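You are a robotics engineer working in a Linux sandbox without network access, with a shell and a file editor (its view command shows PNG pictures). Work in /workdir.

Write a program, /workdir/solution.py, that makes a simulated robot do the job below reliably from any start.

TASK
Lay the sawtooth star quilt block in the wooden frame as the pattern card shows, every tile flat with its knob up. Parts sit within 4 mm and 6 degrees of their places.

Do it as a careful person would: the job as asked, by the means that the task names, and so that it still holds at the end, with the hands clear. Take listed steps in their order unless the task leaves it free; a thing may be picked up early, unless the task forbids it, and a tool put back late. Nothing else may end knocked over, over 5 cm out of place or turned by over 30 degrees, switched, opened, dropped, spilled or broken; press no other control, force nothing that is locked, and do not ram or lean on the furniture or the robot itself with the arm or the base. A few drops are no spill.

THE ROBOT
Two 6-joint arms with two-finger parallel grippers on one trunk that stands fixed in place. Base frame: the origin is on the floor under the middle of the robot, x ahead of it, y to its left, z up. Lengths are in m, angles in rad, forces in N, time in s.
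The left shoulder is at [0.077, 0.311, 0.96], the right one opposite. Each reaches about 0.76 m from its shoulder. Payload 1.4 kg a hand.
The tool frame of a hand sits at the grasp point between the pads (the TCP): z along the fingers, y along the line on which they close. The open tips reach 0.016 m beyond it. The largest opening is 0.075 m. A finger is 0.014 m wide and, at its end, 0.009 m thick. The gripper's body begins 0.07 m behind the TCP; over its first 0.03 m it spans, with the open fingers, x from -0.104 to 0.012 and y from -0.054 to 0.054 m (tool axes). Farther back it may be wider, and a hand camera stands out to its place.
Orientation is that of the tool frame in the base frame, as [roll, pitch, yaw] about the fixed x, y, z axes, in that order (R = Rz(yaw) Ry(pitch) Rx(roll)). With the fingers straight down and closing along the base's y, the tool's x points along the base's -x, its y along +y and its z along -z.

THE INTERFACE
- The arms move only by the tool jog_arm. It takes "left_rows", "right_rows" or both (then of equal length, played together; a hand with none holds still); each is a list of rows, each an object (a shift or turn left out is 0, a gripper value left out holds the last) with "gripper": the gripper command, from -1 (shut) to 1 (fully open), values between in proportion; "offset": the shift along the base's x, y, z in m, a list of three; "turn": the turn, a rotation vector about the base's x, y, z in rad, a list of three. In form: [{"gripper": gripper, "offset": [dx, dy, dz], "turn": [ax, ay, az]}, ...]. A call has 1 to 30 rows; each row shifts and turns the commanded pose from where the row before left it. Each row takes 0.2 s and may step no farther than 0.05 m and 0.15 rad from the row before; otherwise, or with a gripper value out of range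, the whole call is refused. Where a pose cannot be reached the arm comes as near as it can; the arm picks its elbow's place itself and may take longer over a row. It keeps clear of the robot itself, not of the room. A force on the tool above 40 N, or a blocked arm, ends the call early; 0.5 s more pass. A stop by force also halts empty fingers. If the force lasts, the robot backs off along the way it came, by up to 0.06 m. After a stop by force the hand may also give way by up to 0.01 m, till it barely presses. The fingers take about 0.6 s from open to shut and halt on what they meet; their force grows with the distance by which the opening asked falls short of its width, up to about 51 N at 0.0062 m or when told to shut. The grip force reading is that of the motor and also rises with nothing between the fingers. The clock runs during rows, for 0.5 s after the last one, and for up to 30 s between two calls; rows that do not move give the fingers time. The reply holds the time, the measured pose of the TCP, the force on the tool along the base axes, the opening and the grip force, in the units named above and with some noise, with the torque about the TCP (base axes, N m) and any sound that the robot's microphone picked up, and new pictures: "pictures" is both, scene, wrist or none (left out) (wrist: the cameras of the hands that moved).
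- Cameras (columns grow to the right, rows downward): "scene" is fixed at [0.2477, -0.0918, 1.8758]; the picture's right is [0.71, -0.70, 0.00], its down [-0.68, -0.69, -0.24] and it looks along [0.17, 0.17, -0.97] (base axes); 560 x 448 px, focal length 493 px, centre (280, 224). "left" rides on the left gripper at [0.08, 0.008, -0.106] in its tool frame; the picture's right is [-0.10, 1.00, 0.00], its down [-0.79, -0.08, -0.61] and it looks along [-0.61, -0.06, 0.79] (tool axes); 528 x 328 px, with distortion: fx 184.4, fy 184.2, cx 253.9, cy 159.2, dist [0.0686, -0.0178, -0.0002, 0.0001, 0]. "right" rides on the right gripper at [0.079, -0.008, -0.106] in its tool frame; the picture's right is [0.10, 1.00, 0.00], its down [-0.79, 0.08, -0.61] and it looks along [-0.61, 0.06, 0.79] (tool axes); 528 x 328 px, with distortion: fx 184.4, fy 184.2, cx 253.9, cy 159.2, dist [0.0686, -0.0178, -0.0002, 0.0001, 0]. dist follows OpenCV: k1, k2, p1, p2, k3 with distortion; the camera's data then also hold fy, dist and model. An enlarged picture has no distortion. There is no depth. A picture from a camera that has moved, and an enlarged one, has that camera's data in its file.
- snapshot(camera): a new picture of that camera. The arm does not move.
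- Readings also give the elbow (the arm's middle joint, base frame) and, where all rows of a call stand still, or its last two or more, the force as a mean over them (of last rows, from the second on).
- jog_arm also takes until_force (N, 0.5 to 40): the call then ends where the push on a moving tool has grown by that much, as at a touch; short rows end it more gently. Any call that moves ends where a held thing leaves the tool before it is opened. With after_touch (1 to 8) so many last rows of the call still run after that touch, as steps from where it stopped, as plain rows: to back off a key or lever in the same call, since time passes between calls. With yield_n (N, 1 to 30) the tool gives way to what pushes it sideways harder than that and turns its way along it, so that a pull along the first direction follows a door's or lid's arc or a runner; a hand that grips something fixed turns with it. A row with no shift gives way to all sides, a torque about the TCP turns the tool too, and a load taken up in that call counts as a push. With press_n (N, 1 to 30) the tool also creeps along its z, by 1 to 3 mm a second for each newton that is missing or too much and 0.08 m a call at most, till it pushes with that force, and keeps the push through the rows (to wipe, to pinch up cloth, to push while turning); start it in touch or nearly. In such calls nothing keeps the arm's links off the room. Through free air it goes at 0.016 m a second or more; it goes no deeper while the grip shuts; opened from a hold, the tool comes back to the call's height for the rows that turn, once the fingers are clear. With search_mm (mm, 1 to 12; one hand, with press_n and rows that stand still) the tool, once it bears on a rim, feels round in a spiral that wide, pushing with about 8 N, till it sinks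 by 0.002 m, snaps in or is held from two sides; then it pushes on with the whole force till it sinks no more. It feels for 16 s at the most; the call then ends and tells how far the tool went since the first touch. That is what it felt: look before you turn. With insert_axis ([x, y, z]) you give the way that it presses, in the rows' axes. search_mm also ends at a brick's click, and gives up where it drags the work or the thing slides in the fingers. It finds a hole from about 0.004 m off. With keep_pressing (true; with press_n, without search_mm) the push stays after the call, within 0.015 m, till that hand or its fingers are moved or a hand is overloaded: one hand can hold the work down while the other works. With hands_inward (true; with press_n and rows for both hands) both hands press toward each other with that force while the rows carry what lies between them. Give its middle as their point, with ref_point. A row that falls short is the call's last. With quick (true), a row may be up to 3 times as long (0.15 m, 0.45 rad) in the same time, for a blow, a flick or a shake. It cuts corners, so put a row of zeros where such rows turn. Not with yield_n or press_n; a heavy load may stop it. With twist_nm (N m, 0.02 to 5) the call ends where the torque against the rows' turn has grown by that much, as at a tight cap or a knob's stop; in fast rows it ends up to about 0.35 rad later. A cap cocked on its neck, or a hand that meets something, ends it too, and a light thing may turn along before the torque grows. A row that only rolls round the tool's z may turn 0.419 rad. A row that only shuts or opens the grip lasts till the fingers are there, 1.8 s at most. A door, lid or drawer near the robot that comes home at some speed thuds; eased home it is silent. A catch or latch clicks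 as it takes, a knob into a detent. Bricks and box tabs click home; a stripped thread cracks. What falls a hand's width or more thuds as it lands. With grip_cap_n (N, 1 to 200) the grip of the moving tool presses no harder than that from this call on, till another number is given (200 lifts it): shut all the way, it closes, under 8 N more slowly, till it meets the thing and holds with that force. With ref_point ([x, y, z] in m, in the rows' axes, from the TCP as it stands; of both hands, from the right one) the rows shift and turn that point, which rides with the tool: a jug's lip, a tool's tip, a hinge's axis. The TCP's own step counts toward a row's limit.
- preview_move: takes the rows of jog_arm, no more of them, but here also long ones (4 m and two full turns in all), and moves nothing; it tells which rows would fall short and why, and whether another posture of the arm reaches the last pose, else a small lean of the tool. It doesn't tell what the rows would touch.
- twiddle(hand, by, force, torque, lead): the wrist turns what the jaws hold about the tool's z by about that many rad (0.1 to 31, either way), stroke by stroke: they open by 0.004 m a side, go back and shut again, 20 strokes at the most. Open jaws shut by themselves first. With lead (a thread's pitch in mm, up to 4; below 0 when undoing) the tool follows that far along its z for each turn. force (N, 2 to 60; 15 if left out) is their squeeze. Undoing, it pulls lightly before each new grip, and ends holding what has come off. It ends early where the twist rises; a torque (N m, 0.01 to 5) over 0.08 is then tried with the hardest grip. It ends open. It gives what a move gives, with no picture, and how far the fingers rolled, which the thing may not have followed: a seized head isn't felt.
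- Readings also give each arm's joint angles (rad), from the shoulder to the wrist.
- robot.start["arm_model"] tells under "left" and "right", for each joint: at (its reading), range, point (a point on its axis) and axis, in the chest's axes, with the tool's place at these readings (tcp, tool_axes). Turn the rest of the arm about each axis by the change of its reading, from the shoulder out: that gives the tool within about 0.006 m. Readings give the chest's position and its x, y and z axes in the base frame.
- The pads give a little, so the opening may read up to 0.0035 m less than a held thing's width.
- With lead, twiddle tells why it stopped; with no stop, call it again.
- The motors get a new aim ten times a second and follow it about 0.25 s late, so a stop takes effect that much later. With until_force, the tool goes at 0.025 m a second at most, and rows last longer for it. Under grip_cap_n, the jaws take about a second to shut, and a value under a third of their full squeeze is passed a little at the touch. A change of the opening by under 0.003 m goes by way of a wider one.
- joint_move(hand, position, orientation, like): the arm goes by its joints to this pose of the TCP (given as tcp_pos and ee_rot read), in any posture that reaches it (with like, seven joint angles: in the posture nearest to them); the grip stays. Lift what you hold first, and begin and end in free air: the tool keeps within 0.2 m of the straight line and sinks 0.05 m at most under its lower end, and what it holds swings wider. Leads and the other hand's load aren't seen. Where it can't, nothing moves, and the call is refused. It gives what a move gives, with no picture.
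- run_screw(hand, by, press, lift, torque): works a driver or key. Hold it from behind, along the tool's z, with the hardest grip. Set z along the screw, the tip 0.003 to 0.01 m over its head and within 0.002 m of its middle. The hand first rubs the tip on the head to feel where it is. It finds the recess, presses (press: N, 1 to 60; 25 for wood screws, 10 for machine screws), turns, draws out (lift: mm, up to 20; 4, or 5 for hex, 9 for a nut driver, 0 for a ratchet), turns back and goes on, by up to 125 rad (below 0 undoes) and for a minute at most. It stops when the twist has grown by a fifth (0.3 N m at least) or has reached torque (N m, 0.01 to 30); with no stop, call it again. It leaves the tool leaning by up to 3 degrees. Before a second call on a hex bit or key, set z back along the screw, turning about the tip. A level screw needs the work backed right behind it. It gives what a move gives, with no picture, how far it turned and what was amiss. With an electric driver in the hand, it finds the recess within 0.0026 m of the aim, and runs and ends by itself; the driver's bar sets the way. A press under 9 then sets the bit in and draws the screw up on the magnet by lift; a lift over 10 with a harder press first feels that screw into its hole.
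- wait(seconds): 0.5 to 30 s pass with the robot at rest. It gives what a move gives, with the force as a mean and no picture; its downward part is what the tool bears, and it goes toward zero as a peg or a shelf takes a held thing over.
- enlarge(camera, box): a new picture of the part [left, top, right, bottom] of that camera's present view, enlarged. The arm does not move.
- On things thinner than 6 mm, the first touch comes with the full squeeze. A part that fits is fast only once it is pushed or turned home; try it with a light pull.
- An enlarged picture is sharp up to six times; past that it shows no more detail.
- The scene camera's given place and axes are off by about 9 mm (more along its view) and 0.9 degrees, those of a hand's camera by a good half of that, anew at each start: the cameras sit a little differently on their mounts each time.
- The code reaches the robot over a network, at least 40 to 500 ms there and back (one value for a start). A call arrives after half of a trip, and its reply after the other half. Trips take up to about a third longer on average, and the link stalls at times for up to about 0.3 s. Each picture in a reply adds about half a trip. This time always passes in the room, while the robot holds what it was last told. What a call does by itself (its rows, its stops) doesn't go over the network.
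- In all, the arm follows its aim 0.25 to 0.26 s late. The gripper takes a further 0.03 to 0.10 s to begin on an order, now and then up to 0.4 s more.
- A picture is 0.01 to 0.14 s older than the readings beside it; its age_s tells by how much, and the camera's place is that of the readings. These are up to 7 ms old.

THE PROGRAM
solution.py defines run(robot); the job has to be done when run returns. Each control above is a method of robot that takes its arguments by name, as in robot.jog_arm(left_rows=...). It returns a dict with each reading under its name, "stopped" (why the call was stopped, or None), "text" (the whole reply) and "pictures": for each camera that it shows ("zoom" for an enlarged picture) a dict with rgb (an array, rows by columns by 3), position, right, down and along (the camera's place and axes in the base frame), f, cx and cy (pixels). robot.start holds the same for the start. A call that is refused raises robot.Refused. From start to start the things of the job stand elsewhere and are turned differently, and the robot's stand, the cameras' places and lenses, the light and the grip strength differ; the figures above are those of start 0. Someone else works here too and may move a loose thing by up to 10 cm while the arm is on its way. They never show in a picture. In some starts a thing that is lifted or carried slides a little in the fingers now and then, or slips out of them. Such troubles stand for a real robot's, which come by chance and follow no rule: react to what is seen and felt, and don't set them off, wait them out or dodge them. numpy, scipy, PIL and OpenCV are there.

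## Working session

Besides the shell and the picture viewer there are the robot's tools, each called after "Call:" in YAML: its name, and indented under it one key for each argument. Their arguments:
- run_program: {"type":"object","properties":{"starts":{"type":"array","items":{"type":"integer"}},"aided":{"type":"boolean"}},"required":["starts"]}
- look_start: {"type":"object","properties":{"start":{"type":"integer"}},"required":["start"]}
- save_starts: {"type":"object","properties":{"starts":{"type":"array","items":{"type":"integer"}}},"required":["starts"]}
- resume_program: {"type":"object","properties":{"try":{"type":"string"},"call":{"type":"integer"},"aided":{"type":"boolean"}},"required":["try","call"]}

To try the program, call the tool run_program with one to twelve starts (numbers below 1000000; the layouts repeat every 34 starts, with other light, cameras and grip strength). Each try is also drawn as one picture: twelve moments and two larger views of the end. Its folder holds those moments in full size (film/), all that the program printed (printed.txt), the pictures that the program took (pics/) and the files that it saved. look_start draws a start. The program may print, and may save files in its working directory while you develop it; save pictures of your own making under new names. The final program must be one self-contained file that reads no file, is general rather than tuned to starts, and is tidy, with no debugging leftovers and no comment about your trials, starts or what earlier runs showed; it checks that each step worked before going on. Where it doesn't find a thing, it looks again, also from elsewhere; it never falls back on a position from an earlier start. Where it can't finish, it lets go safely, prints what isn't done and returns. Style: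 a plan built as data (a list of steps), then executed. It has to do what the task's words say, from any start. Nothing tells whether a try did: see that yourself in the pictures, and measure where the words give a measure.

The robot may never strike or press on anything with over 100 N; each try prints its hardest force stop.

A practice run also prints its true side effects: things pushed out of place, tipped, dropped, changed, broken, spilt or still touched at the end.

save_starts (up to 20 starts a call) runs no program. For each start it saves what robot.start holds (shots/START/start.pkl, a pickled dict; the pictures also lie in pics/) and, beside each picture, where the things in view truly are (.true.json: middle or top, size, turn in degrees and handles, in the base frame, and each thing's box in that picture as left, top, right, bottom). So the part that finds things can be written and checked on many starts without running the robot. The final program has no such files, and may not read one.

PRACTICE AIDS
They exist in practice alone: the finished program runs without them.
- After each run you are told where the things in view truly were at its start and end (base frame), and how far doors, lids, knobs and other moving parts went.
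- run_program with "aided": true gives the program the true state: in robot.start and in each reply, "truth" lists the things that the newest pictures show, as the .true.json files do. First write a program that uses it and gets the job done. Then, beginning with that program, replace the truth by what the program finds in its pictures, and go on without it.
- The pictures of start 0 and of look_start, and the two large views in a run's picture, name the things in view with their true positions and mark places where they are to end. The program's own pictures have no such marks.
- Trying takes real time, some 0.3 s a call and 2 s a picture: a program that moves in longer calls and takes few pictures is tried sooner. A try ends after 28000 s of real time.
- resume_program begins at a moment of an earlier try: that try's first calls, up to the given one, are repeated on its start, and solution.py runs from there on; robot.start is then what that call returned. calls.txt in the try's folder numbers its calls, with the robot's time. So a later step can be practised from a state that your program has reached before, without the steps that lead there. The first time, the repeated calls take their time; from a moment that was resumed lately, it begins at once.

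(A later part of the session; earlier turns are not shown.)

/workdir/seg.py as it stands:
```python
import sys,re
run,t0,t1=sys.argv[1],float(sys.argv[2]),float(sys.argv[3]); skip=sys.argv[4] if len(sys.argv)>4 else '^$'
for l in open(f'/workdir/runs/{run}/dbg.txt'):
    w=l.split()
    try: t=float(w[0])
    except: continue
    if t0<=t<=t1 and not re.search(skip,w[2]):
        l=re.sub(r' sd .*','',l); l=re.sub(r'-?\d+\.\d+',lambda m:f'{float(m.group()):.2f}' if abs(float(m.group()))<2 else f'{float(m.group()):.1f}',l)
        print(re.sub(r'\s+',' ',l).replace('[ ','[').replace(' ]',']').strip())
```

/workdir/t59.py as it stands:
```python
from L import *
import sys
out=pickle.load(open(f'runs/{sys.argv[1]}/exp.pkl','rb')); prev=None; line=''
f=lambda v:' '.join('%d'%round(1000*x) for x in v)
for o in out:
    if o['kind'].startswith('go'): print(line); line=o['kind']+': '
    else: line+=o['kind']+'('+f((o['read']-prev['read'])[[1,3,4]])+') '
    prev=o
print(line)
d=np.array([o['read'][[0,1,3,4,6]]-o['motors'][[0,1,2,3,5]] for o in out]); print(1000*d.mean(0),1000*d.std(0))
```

```bash
cd /workdir; OMP_NUM_THREADS=1 python3 t59.py 021_start31
```

```text
go 0.55 (22, 0, 16): -8(0 -11 -3) +1(0 7 -2) -1(0 -8 0) +1(9 -25 4) -1(-5 5 -4) +5(3 9 5) -5(-2 -44 13) +5(9 16 -4) -5(-3 25 -16) 
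go 0.55 (22, 0, -16): -8(3 7 9) +1(-1 2 -6) -1(-2 -2 4) +1(9 -27 -5) -1(-2 -7 5) +5(7 -4 0) -5(-7 -9 3) +5(3 9 0) -5(0 -7 4) 
go 0.55 (22, 0, 0): -8(2 7 3) +1(7 24 -2) -1(-4 2 -1) +1(4 -3 1) -1(-5 -5 -3) +5(3 -6 0) -5(0 -5 7) +5(0 19 -7) -5(0 7 2) 
go 0.55 (0, 0, 16): -8(7 -20 1) +1(-3 7 -3) -1(0 -10 5) +1(0 2 0) -1(0 0 0) +5(0 -2 0) -5(-2 2 -2) +5(2 -9 6) -5(-4 -2 -6) 
go 0.55 (0, 12, 0): -8(-2 -19 -3) +1(-7 -5 -5) -1(4 -7 7) +1(5 19 -2) -1(2 9 0) +5(0 14 -5) -5(-4 0 -4) +5(7 14 4) -5(0 2 0) 
go 0.55 (0, 0, 0): -8(2 -19 3) +1(0 2 0) -1(0 0 0) +1(2 4 2) -1(0 20 -2) +5(2 -5 0) -5(-2 4 -2) +5(0 0 0) -5(0 0 0) 
go 0.80 (22, 0, 16): -8(0 -14 0) +1(1 2 -2) -1(-3 -9 0) +1(3 -2 0) -1(-3 0 -1) +5(2 2 1) -5(-2 -4 2) +5(2 0 0) -5(-2 0 0) 
go 0.80 (22, 0, -16): -8(-2 -5 3) +1(2 1 -3) -1(-2 0 5) +1(2 0 2) -1(-2 0 1) +5(2 0 0) -5(-2 -17 4) +5(2 2 -2) -5(-2 -26 9) 
go 0.80 (22, 0, 0): -8(0 -13 3) +1(0 9 -1) -1(0 -2 1) +1(0 6 -3) -1(-1 -6 3) +5(1 2 -1) -5(-1 0 0) +5(1 0 0) -5(-1 -2 1) 
go 0.80 (0, 0, 16): -8(0 -7 2) +1(0 0 2) -1(-2 -4 -2) +1(2 -5 2) -1(-2 -5 -4) +5(2 -2 4) -5(-2 -12 2) +5(0 0 0) -5(0 1 0) 
go 0.80 (0, 12, 0): -8(-4 -15 2) +1(0 0 0) -1(0 -2 -2) +1(0 0 2) -1(0 0 -2) +5(0 -4 2) -5(0 -13 2) +5(0 0 0) -5(-3 -35 3) 
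go 0.80 (0, 0, 0): -8(-2 -2 2) +1(0 -2 0) -1(0 2 0) +1(0 0 0) -1(0 0 0) +5(0 0 0) -5(0 0 0) +5(0 0 0) -5(0 -2 0) 
[-0.03 -0.67  1.12 -0.68  0.24] [0.6  1.65 3.29 2.37 0.72]
```

```bash
cd /workdir; grep -n "DRAG" -B32 -A32 runs/016_start13/solution.py | cut -d- -f2- | cut -c1-200 | tail -62; for s in 13 23 26 31; do grep -E "DRAG|MOVED|down off|end off" runs/016_start$s/dbg.txt | awk '/DRAG press/{s=1; l=$0; next} s&&/down off/{o=$0; next} s&&/end off/{e=$0; next} s&&/MOVED/{print l; print "    ", o; print "    ",e, "MOVED",$4,$5; s=0}' | sed -E 's/ +/ /g' | cut -c1-150; done
```

```text
def blade(place, heading, lean, roll):
    return hand_pose(place, heading, lean) @ make_pose((0, 0, roll)) @ make_pose(shift=(0, 0, -FINGER[0][0]))


def test_drag(job, tile, mode, depth):
    arm = min(job.arms, key=lambda arm: norm((tile.pose[:3, 3] - ROOTS[arm.side])[:2]))
    out = (tile.pose[:3, 3] - ROOTS[arm.side]) * [1, 1, 0]
    r = norm(out); out /= r
    left = np.cross(UP, out)
    sign = 1 if tile.pose[1, 3] < ROOTS[arm.side][1] else -1
    stroke = -out * 0.03 if mode == "press" else (sign * left - out) * 0.028
    def poses(turn, lean):
        heading = yaw_of(flat_pose((0,0,0), np.arctan2(out[1], out[0]))) + sign * turn
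        along = np.array([np.cos(heading), np.sin(heading), 0]); across = np.cross(UP, along) * sign
        roll = max((np.pi / 2, -np.pi / 2), key=lambda roll: blade((0, 0, 0), heading, lean, roll)[:3, 0] @ across)
        top = apply(tile.pose, UP * TILE_THICK) + UP * (0.002 - depth)
        if mode == "press":
            corners = apply(tile.pose, tile_body(tile.kind)[-len(OUTLINES[tile.kind]):]) - apply(tile.pose, UP * TILE_THICK)
            far = corners[norm(corners, axis=1) > 0.025]
            c = min(far, key=lambda c: abs(c @ out) / norm(c) + 0.2 * (c @ out) / norm(c))
            a = top + c / norm(c) * 0.016
            pts = [a, a, a + stroke]
        else:
            a = top + along * 0.007 - across * 0.012
            pts = [a - across * 0.009, a, a + stroke]
        return np.array([blade(p, heading, lean, roll) for p in pts])
    options = [(job.room(tile).cost(arm, poses(t, l)).max() - 2 * t * (mode != "press"), t, l) for t in (0, 0.15, 0.3) for l in np.radians([35, 40, 45, 48, 51, 54, 57])]
    cost, turn, lean = min(options)
1602:    dbg("DRAG", mode, depth, tile.colour, tile.pose[:3, 3] * 1000, "r", r, "cost", cost, turn, np.degrees(lean))
    if not np.isfinite(cost):
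        return
    job.go(arm, raised(poses(turn, lean)[0], 0.035), 0.0)
    job.sight_tile(arm, tile, 0.015)
    arm.slide(raised(poses(turn, lean)[0], 0.012 + depth))
    job.sight_tile(arm, tile, 0.006)
    tip = make_pose(shift=(0, 0, 0.016))
    arm.trim(tip, raised(poses(turn, lean)[0], 0.006 + depth) @ tip, np.diag(1 / np.array([0.1, 0.1, 0.1, 0.002, 0.002, 0.004])))
    job.sight_tile(arm, tile, 0.006)
    p = poses(turn, lean); before = tile.pose.copy()
    dbg("start off", 1000 * difference(p[0] @ tip, arm.hand @ tip), arm.joints)
    if mode == "press":
        arm.slide(p[0]); dbg("down off", 1000 * difference(p[0] @ tip, arm.hand @ tip)); arm.look_at(before[:3, 3], 0.17)
        arm.slide(p[2])
    else:
        arm.follow(np.vstack([arm.joints, arm.straight(p[0], p[1]), arm.straight(p[1], p[2])]), None, 0.4)
    dbg("end off", 1000 * difference(p[2] @ tip, arm.hand @ tip), np.array(job.link.readings[f"{arm.side}_ft_force"]))
    arm.look_at(before[:3, 3] + stroke, 0.17)
    arm.slide(raised(arm.hand, 0.035))
    tile.pose = make_pose(shift=stroke / 2) @ tile.pose
    job.sight_tile(arm, tile, 0.02)
    moved = tile.pose[:3, 3] - before[:3, 3]
    print(mode, depth, tile.kind, "r %.3f" % r, "lean %.0f" % np.degrees(lean), "meant", np.round([1000 * stroke @ out, 1000 * stroke @ left]), "got", np.round([1000 * moved @ out, 1000 * moved @ left
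    dbg("MOVED", 1000 * moved @ out, 1000 * moved @ left)


def run(robot):
    job = Job(robot)
    try:
        for arm in job.arms: job.park(arm)
        for arm in job.arms: job.calibrate(arm)
        job.read_card(); job.survey()
 121.7 v32 DRAG press 0.005 blue [727.35 -23.53 744.38] r 0.722 cost 6.029 0 48.000
 
 182.9 v40 end off [ 8.33 55.59 17.78 -5.28 8.77 -14.28] [ 0.3 -0.7 1.3] MOVED -12.146 21.923
 185.5 v42 DRAG press 0.012 yellow [760. 162.81 742.59] r 0.713 cost 4.219 0 51.000
 202.6 v45 down off [ 0.34 33.25 2.27 -6.18 2.61 -14.45]
 205.3 v46 end off [ 21.25 79.75 5.43 -12.08 2.96 -20.57] [-1. 0.9 1. ] MOVED -17.461 3.007
 207.9 v48 DRAG press 0.005 blue [ 764.69 -298.29 740.17] r 0.705 cost 3.675 0 45.000
 230.2 v51 down off [-7.31 4.99 0.22 -1.82 -0.3 -6.62]
 232.7 v52 end off [ 0.54 35.76 1. -8.64 1.54 -8.63] [ 4. 0.7 -0.4] MOVED -16.547 -0.634
 262.1 v64 DRAG press 0.012 red [ 703.77 -147.54 750.62] r 0.662 cost 1.354 0 40.000
 278.9 v67 down off [ 0.22 50.61 3.99 -11.32 -0.51 -21.62]
 281.7 v68 end off [-10.41 32.09 0.92 -7.76 -3.91 -7.54] [ 3.2 1.2 -0.9] MOVED 0.291 -3.957
 124.4 v33 DRAG press 0.005 yellow [729.13 158.14 734.21] r 0.684 cost 1.345 0 45.000
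 149.9 v36 down off [-1.7 13.73 -0.88 -1.12 1.69 -7.82]
 152.3 v37 end off [ 4.58 14.1 0.9 -3.4 1.3 -1.78] [ 4.6 -1.4 -0.8] MOVED -3.507 0.939
 201.9 v49 DRAG press 0.012 yellow [ 730.46 -233.56 740.73] r 0.674 cost 1.326 0 35.000
 216.9 v52 down off [ 7.05 24.97 -1.59 -5. 0.58 -13.8 ]
 219.2 v53 end off [ -3.95 54.24 -5.21 -11.07 -3.69 -11.26] [ 4.8 0.7 -0.5] MOVED -4.328 -1.975
 221.8 v55 DRAG press 0.005 green [ 687.24 -103.34 739.17] r 0.657 cost 0.808 0 35.000
 234.9 v58 down off [-13.03 7.35 -4.09 -1.34 -4.6 -7.34]
 237.4 v59 end off [-6.52 10.43 -5.54 -2.99 -2.84 -1.14] [ 3.6 0.6 -0.6] MOVED -0.707 2.989
 270.6 v71 DRAG press 0.012 green [ 652.29 -321.55 747.67] r 0.593 cost 0.899 0.150 35.000
 289.6 v74 down off [-10.86 26.19 -16.01 -6.5 -2.85 -14.47]
 291.9 v75 end off [ 4.7 64.11 -10.61 -15.38 -0. -16.75] [3.5 0.2 2.4] MOVED 1.709 -26.476
 113.8 v35 DRAG press 0.005 yellow [ 754.12 -153.37 745.16] r 0.709 cost 3.156 0 45.000
 140.0 v38 down off [-0.77 5.25 1.63 -1.99 -0.08 -6.84]
 142.1 v39 end off [-2.73 19.1 1.72 -4.61 -2.57 -2.87] [ 3.9 0.8 -1.5] MOVED -4.194 -0.183
 175.8 v51 DRAG press 0.012 yellow [ 733.27 -423.17 748.38] r 0.684 cost 1.779 0.150 45.000
 185.7 v54 down off [ 5.59 29.1 -2.87 -6.77 2.26 -13.73]
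 187.9 v55 end off [ 16.29 62.78 -1.72 -12.55 1.65 -13.95] [ 5.7 0.2 -1.6] MOVED 4.343 -0.374
 103.1 v28 DRAG press 0.005 yellow [ 745.9 -412.27 736.98] r 0.695 cost 2.930 0 40.000
 132.8 v31 down off [-1.22 13.23 0.29 -1.93 -0.55 -6.86]
 134.9 v32 end off [ 0.36 12.12 -6.78 -4.01 -2.69 -0.85] [ 5. -0.9 -0.4] MOVED -6.203 -0.952
 172.3 v44 DRAG press 0.012 green [ 741.4 -300.84 740.84] r 0.681 cost 3.042 0 35.000
 189.4 v47 down off [ -6.7 61.46 9.71 -13.75 3.2 -9.93]
 192.2 v48 end off [-0.03 17.62 -7.51 -2.8 -1.1 -3.24] [ 5.1 0.1 -0.3] MOVED -5.725 1.246
 194.4 v50 DRAG press 0.005 red [ 735.74 -182.39 737.77] r 0.686 cost 2.288 0 40.000
 189.4 v47 down off [ -6.7 61.46 9.71 -13.75 3.2 -9.93]
 232.5 v58 end off [ 2.98 -3.43 -5.43 1.75 -2.82 4.46] [ 2.6 2. -0.1] MOVED 5.261 -12.760
 234.6 v60 DRAG press 0.012 red [716.04 -94.46 743.07] r 0.687 cost 2.065 0 40.000
 248.3 v63 down off [ -3.02 35.18 13.36 -7.09 0.68 -15.06]
 250.5 v64 end off [-18.29 55.63 6.76 -10.75 -2.52 -16.22] [4.1 0.1 0.6] MOVED -4.337 17.197
```

```bash
cd /workdir; for s in 5 0 7 23 31; do echo == $s; grep -B3 "has slid" runs/019_start$s/dbg.txt | grep -E "held|unsq" | sed -E 's/ +/ /g' | cut -c1-110; done; python3 seg.py 019_start23 1085 1150 'spot|pick|plate|unsq|insert' | cut -c1-120
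```

```text
== 5
 973.2 v257 held 0.777 117 [ -0.77 0.03 -95.71 0.21 0.13 -0. ] 0.010
1052.7 v281 held 0.588 116 [-0.01 0. -0.2 3.92 -0.28 -0.04] 0.010
== 0
 390.1 v109 held 0.735 83 [-0.05 -0.01 4.96 2.7 0.27 0.01] 0.010
== 7
 481.6 v115 held 0.688 77 [ 2.42 -0.23 -135.87 -0.08 0.03 -0. ] 0.010
== 23
 590.3 v142 held 0.751 88 [ 5.41 -0.23 28.94 2.66 -0.25 -0.53] 0.010
 618.0 v149 held 0.721 83 [-13.59 0.78 -76.78 -0.12 -0.19 0.02] 0.010
1148.4 v253 held 0.509 82 [ -81.53 0.87 -187.71 0.21 0.12 -0.09] 0.010
1627.2 v349 held 0.550 94 [ 0. -0. 0.91 0.79 0.78 0. ] 0.010
1942.5 v419 held 0.807 113 [-28.05 1.09 -91.28 -0.05 -0.02 0.02] 0.011
== 31
 917.8 v204 held 0.727 99 [ 58.33 -1.29 196.71 0.33 0.03 -0.1 ] 0.010
2042.5 v458 held 0.646 95 [ 0.04 -0. 2.04 0.51 1.07 -0.01] 0.010
2247.4 v505 held 0.531 154 [-0.38 -0.19 -2.73 -0.88 -2.38 0.1 ] 0.010
1085.9 v239 frame 0.94 197 [0.87 0.76 0.40 -0.89 -0.50 -0.28]
1085.9 v239 held 0.59 75 [-0.88 -0.02 -2.2 0.10 0.04 -0.04] 0.01
1093.2 v240 frame 0.93 199 [1.27 -4.7 -0.35 1.49 0.80 -0.10]
1093.2 v240 held 0.57 75 [2.5 0.07 6.3 -0.01 -0.08 0.01] 0.01
1100.4 v241 frame 0.94 205 [1.46 -1.51 -0.33 0.57 0.61 0.83]
1100.4 v241 held 0.56 75 [1.02 0.03 2.7 0.06 -0.07 -0.03] 0.01
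1110.1 v241 TROUBLE the red tile cannot be lined up
1112.6 v242 frame 0.15 301 [-1.03 10.0 -3.0 7.3 -4.6 5.4]
1112.6 v243 frame 0.90 322 [-14.9 30.1 3.1 -14.7 -3.9 -3.2]
1112.6 v243 TROUBLE the frame is not where it was
1116.1 v244 frame 0.51 312 [-1.85 5.5 -3.2 -2.1 1.90 -1.35]
1116.1 v245 frame 0.54 339 [-3.5 5.2 -4.7 -2.3 1.88 -1.19]
1119.8 v246 frame 0.90 414 [13.4 -14.7 -3.8 14.5 5.3 -0.15]
1119.8 v246 TROUBLE the frame is not where it was
1123.2 v247 frame 0.94 315 [-3.0 3.5 -1.78 -2.7 -3.1 -0.96]
1127.2 v247 set down [-0.09 5.2 -1.17 -0.60 -1.78 1.65]
1130.7 v248 frame 0.93 340 [0.94 -1.48 7.3 -0.66 1.67 1.79]
1130.7 v248 tile red 0.62 120 [6.6 -15.5 19.9 0.92 1.41 2.4]
1130.7 v248 choose red [58.3 32.2] 0.65 right red [521.7 -87.9 765.9]
1133.6 v249 frame 0.94 336 [-0.09 -1.34 -0.91 1.35 -1.02 1.70]
1133.6 v249 tile red 0.62 121 [17.4 -19.1 7.2 1.94 -1.28 -0.28]
1133.6 v249 grasp right 0.68 24.0 [0.44 0.79 1.49 0.39 0.02 -0.06]
1136.1 v250 frame 0.96 302 [-1.01 5.6 -2.4 -1.66 -0.63 -1.29]
1136.1 v250 tile red 0.65 111 [-12.7 70.5 -23.3 -2.9 -0.59 -2.6]
1141.7 v251 frame 0.97 291 [0.21 1.35 1.19 -0.04 -0.15 0.04]
1141.7 v251 tile red 0.66 111 [-23.1 48.3 -23.0 0.10 -0.18 1.29]
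1143.8 v252 held 0.51 84 [-7.3 -0. -16.8 -0.03 -0.14 0.01] 0.01
1146.3 v252 destination True [580.0 -53.8 755.1] [0.45 1.10 0.93 0.64 0. -0.02]
1146.3 v252 entry [0.37 -0.84] 1.47
1148.4 v253 frame 0.93 199 [-0.27 -2.5 -3.2 1.79 0.03 -0.50]
1148.4 v253 held 0.51 82 [-81.5 0.87 -187.7 0.21 0.12 -0.09] 0.01
1148.4 v253 TROUBLE the red tile has slid in the fingers
```

```bash
cd /workdir && wc -l src/*.py && cat src/a_geometry.py src/b_things.py && cat build.py sub.py
```

```text
   81 src/a_geometry.py
  188 src/b_things.py
  300 src/c_vision.py
  397 src/d_arm.py
  158 src/e_routes.py
  661 src/f_job.py
    2 src/g_dev.py
 1787 total
"""Lay the sawtooth star quilt block in its frame, as the pattern card shows.

The hand cameras do all the measuring: edge models of the frame and the tiles are fitted
to their pictures, so that hand, tile and frame are known relative to one another.
Poses are 4 x 4 matrices in the base frame; lengths are in m and angles in rad.
"""
from contextlib import contextmanager, suppress
from dataclasses import dataclass
from itertools import count, product

import cv2
import numpy as np
from scipy.linalg import block_diag
from scipy.optimize import minimize
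from scipy.spatial.transform import Rotation

inv, norm = np.linalg.inv, np.linalg.norm
UP = np.array([0.0, 0.0, 1.0])


import sys; sys.path.insert(0, "/workdir"); from debug import dbg, record, save  #D


class Trouble(Exception):
    """A step did not work."""


# ---------------------------------------------------------------- poses

def make_pose(turn=(0, 0, 0), shift=(0, 0, 0)):
    """The pose with this rotation vector and this position."""
    pose = np.eye(4)
    pose[:3, :3] = cv2.Rodrigues(np.array(turn, float))[0]
    pose[:3, 3] = shift
    return pose


def flat_pose(place, yaw=0.0):
    return make_pose((0, 0, yaw), place)


def apply(pose, points):
    return np.asarray(points) @ pose[:3, :3].T + pose[:3, 3]


def nudged(pose, step):
    """The pose turned about its own origin by step[:3] and shifted by step[3:]."""
    moved = make_pose(step[:3]) @ pose
    moved[:3, 3] = pose[:3, 3] + step[3:]
    return moved


def raised(pose, height):
    return make_pose(shift=(0, 0, height)) @ pose


def difference(pose, origin):
    """The step that nudges origin into pose."""
    turn = Rotation.from_matrix(pose[:3, :3] @ origin[:3, :3].T).as_rotvec()
    return np.r_[turn, pose[:3, 3] - origin[:3, 3]]


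def yaw_of(pose):
    return np.arctan2(pose[1, 0] - pose[0, 1], pose[0, 0] + pose[1, 1])


def tilt_of(pose):
    return np.arccos(np.clip(pose[2, 2], -1, 1))


def apart(pose, other):
    """The level distance between two poses."""
    return norm(pose[:2, 3] - other[:2, 3])


def ring(number):
    """Level unit vectors all round."""
    angles = np.arange(number) * 2 * np.pi / number
    return np.c_[np.cos(angles), np.sin(angles), np.zeros(number)]


# ---------------------------------------------------------------- the things

# The frame's origin is the middle of its underside; a tile's is under its knob.
FRAME_OUTER, FRAME_INNER, PLATE_HALF = 0.108, 0.091, 0.0445
FLOOR_TOP, FRAME_TOP = 0.006, 0.015
PETAL_TIP, PETAL_WAIST, PETAL_HALF, DISC_RADIUS = 0.04115, 0.0265, 0.005, 0.0169
TILE_THICK, KNOB_TOP, KNOB_RADIUS = 0.009, 0.024, 0.00595
ROUNDING, KNOB_ROUNDING = 0.0008, 0.0016
OUTLINES = {
    "square": np.array([[-1, -1], [1, -1], [1, 1], [-1, 1]]) * 0.02213,
    "small": (np.array([[0, 0], [1, 0], [0, 1]]) - (1 - 0.5 ** 0.5)) * 0.0435,
    "large": (np.array([[-1, 0], [1, 0], [0, 1]]) - [0, 2 ** 0.5 - 1]) * 0.0441,
}
KIND_OF = {"green": "square", "red": "small", "yellow": "small", "blue": "large"}
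CARD_BLOCK = 0.208      # the width of the block's picture on the card
CHANNEL = (PLATE_HALF + FRAME_INNER) / 2


@dataclass(eq=False)
class Tile:
    """A loose tile."""
    colour: str
    pose: np.ndarray

    @property
    def kind(self):
        return KIND_OF[self.colour]


@dataclass(eq=False)
class Slot:
    """A place in the block. All poses are in the frame's axes."""
    kind: str
    pose: np.ndarray
    snug: np.ndarray = None     # the push from there that leaves the next tiles most room
    colour: str = None
    laid: np.ndarray = None     # the pose of the tile that lies there
    moves: int = 0              # how many have been spent on filling it

    def turns(self):
        """The poses in which a tile fits."""
        number = 4 if self.kind == "square" else 1
        return [self.pose @ flat_pose((0, 0, 0), quarter * np.pi / 2) for quarter in range(number)]

    def error(self, pose):
        return min((difference(pose, right) for right in self.turns()), key=norm)


def block_slots():
    """The sixteen slots, in the order of laying: corners, star points, large triangles."""
    inset = -OUTLINES["small"][0, 0] + 0.0011
    point = np.array([PLATE_HALF + inset, CHANNEL - OUTLINES["square"][2, 0] - inset + 0.0004])
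    large = FRAME_INNER + OUTLINES["large"][0, 1] - 0.0013
    far_side = [("square", (CHANNEL, CHANNEL), 0, (0.0017, 0.0017)),
                ("small", point, -90, (-0.0012, 0.0026)),
                ("small", point * [1, -1], 0, (-0.0012, -0.0026)),
                ("large", (large, 0), 90, (0, 0))]
    sides = [flat_pose((0, 0, 0), quarter * np.pi / 2) for quarter in range(4)]
    return [Slot(kind, side @ flat_pose((*place, FLOOR_TOP), np.radians(yaw)), apply(side, (*snug, 0)))
            for kind, place, yaw, snug in far_side for side in sides]


def square_outline(half, middle=(0, 0, 0)):
    return np.sign(OUTLINES["square"]) * half + np.asarray(middle)[:2]


def underside(kind, pose):
    """The lower corners of a tile at this pose."""
    return apply(pose, tile_body(kind)[:len(OUTLINES[kind])])


def gap(outline, other):
    """How far two convex outlines are apart; below zero, how far they overlap."""
    widest = -np.inf
    for first, second in ((outline, other), (other, outline)):
        sides = np.roll(first, -1, 0) - first
        outs = sides[:, ::-1] * [1, -1] / norm(sides, axis=1)[:, None]
        widest = max(widest, ((second[None] - first[:, None]) * outs[:, None]).sum(2).min(1).max())
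    return widest


def prism(outline, bottom, top):
    return np.vstack([np.c_[outline, np.full(len(outline), z)] for z in (bottom, top)])


def tile_body(kind):
    return prism(OUTLINES[kind], 0, TILE_THICK)


def knob_body():
    return prism(ring(16)[:, :2] * KNOB_RADIUS, TILE_THICK, KNOB_TOP)


# What a picture shows across an edge, going outward: any step, the first step after a plain face,
# a darkening, the end of a colour, or the same but good for a rough fit only.
STEP, FACE_ENDS, DARKER, COLOUR_ENDS, ROUGH = range(5)


def edge(start, end, outward, number, mark):
    """Samples of a straight edge, one a row: point, tangent, outward direction and mark."""
    start, end = np.asarray(start, float), np.asarray(end, float)
    points = start + (end - start) * ((np.arange(number) + 1) / (number + 1))[:, None]
    return np.c_[points, np.tile(np.r_[end - start, outward, mark], (number, 1))]


def rounded(rows, first, second, eye, radius=ROUNDING):
    """Move the samples of an edge between two faces to where eye sees it, since it is rounded."""
    axis = rows[:, :3] - radius * (first + second) / (1 + first @ second)
    rays = eye - axis
    outline = (rays @ first > 0) != (rays @ second > 0)
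    normals = np.where(outline[:, None], np.cross(rows[:, 3:6], rays), first + second)
    normals *= (np.sign(normals @ (first + second)) / norm(normals, axis=1))[:, None]
    return np.c_[axis + radius * normals, rows[:, 3:]]


def circle(radius, height, number, mark):
    """Samples of a level circle, seen from outside: its middle is outward."""
    outs = ring(number)
    return np.c_[outs * radius + UP * height, np.cross(UP, outs), -outs, np.full(number, mark)]


def frame_edges(eye):
    """The frame's edges that can be seen from eye; its colour is "pale"."""
    rows = [circle(DISC_RADIUS, FRAME_TOP, 24, STEP)]
    for out in ring(4):
        def side(half, z, outward, number, mark):
            middle, along = out * half + UP * z, np.cross(UP, out) * half
            return edge(middle - along, middle + along, outward, number, mark)

        rows.append(side(PLATE_HALF, FRAME_TOP, out, 24, COLOUR_ENDS))
        for half, wall in ((FRAME_INNER, -out), (FRAME_OUTER, out)):
            wall_seen = (eye - half * out) @ wall > 0
            rows += [rounded(side(half, FRAME_TOP, wall, 36, FACE_ENDS), wall, UP, eye),
                     side(half, FLOOR_TOP if wall_seen else FRAME_TOP, -wall, 36, ROUGH)]
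    return np.vstack([*rows, PETALS])


PETALS = np.vstack([edge(out * PETAL_WAIST + across * PETAL_HALF + UP * FRAME_TOP,
                         out * PETAL_TIP + UP * FRAME_TOP, -across, 3, COLOUR_ENDS)
                    for out in ring(16) for across in (np.cross(UP, out), np.cross(out, UP))])


def tile_edges(kind, eye, sunk=False):
    """A tile's edges that can be seen from eye.

    Of a tile that is sunk in the frame only the top and the knob count; its sides are in shadow."""
    corners = np.c_[OUTLINES[kind], np.zeros(len(OUTLINES[kind]))]
    sides = np.roll(corners, -1, 0) - corners
    outs = np.cross(sides, UP) / norm(sides, axis=1)[:, None]
    facing = ((eye - corners) * outs).sum(1) / norm(eye)
    top, rows = UP * TILE_THICK, []
    for i, (corner, side, out) in enumerate(zip(corners, sides, outs)):
        number, seen = round(norm(side) / 0.0022), facing[i] > 0
        if sunk or not 0 < facing[i] < 0.12:
            mark = (DARKER if sunk else STEP) if seen else COLOUR_ENDS
            rows.append(rounded(edge(corner + top, corner + side + top, out, number, mark), out, UP, eye))
        if seen and not sunk:
            rows.append(rounded(edge(corner, corner + side, -UP, number, COLOUR_ENDS), out, -UP, eye))
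        if seen != (facing[i - 1] > 0) and not sunk:
            upright = edge(corner, corner + top, -side if seen else sides[i - 1], 3, COLOUR_ENDS)
            rows.append(rounded(upright, out, outs[i - 1], eye))
    rows = np.vstack(rows)
    knob = knob_edges(eye)
    behind = knob[:, :3] + (knob[:, :3] - eye) * ((knob[:, 2:3] - TILE_THICK) / (eye[2] - knob[:, 2:3]))
    knob[(((behind[:, None] - corners) * outs).sum(2) < -0.001).all(1), 9] = COLOUR_ENDS
    return np.vstack([rows[~behind_knob(rows[:, :3], eye)], knob])


def knob_edges(eye):
    """The outline of a tile's knob as seen from eye."""
    toward = np.r_[eye[:2], 0] / norm(eye[:2])
    foot, head = circle(KNOB_RADIUS, TILE_THICK, 20, STEP), circle(KNOB_RADIUS, KNOB_TOP, 20, STEP)
    rows = [foot[foot[:, :3] @ toward > 0]]
    rows += [rounded(row[None], -row[6:9], UP, eye, KNOB_ROUNDING) for row in head[head[:, :3] @ toward < 0]]
    for across in (np.cross(UP, toward), np.cross(toward, UP)):
        line = across * KNOB_RADIUS + UP * [[TILE_THICK], [KNOB_TOP - KNOB_ROUNDING]]
        rows.append(edge(*line, -across, 7, STEP))
    return np.vstack(rows)


def behind_knob(points, eye):
    """Which points of a tile its own knob hides from eye."""
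    rays = eye - points
    nearest = -(points[:, :2] * rays[:, :2]).sum(1) / (rays[:, :2] ** 2).sum(1)
    spots = points + rays * np.clip(nearest, 0, (KNOB_TOP - points[:, 2]) / rays[:, 2])[:, None]
    return norm(spots[:, :2], axis=1) < KNOB_RADIUS + 0.001


import glob
open('/workdir/quilt.py','w').write(''.join(open(f).read() for f in sorted(glob.glob('/workdir/src/[a-z]_*.py'))).rstrip('\n')+'\n')
def sub(f,a,b):
    f='/workdir/src/'+f; s=open(f).read(); assert s.count(a)==1,(f,a,s.count(a)); open(f,'w').write(s.replace(a,b))
def between(f,a,b,new):
    f='/workdir/src/'+f; s=open(f).read(); assert s.count(a)==1,(f,a,s.count(a)); i=s.index(a); j=s.index(b,i+1); open(f,'w').write(s[:i]+new+s[j:])
```

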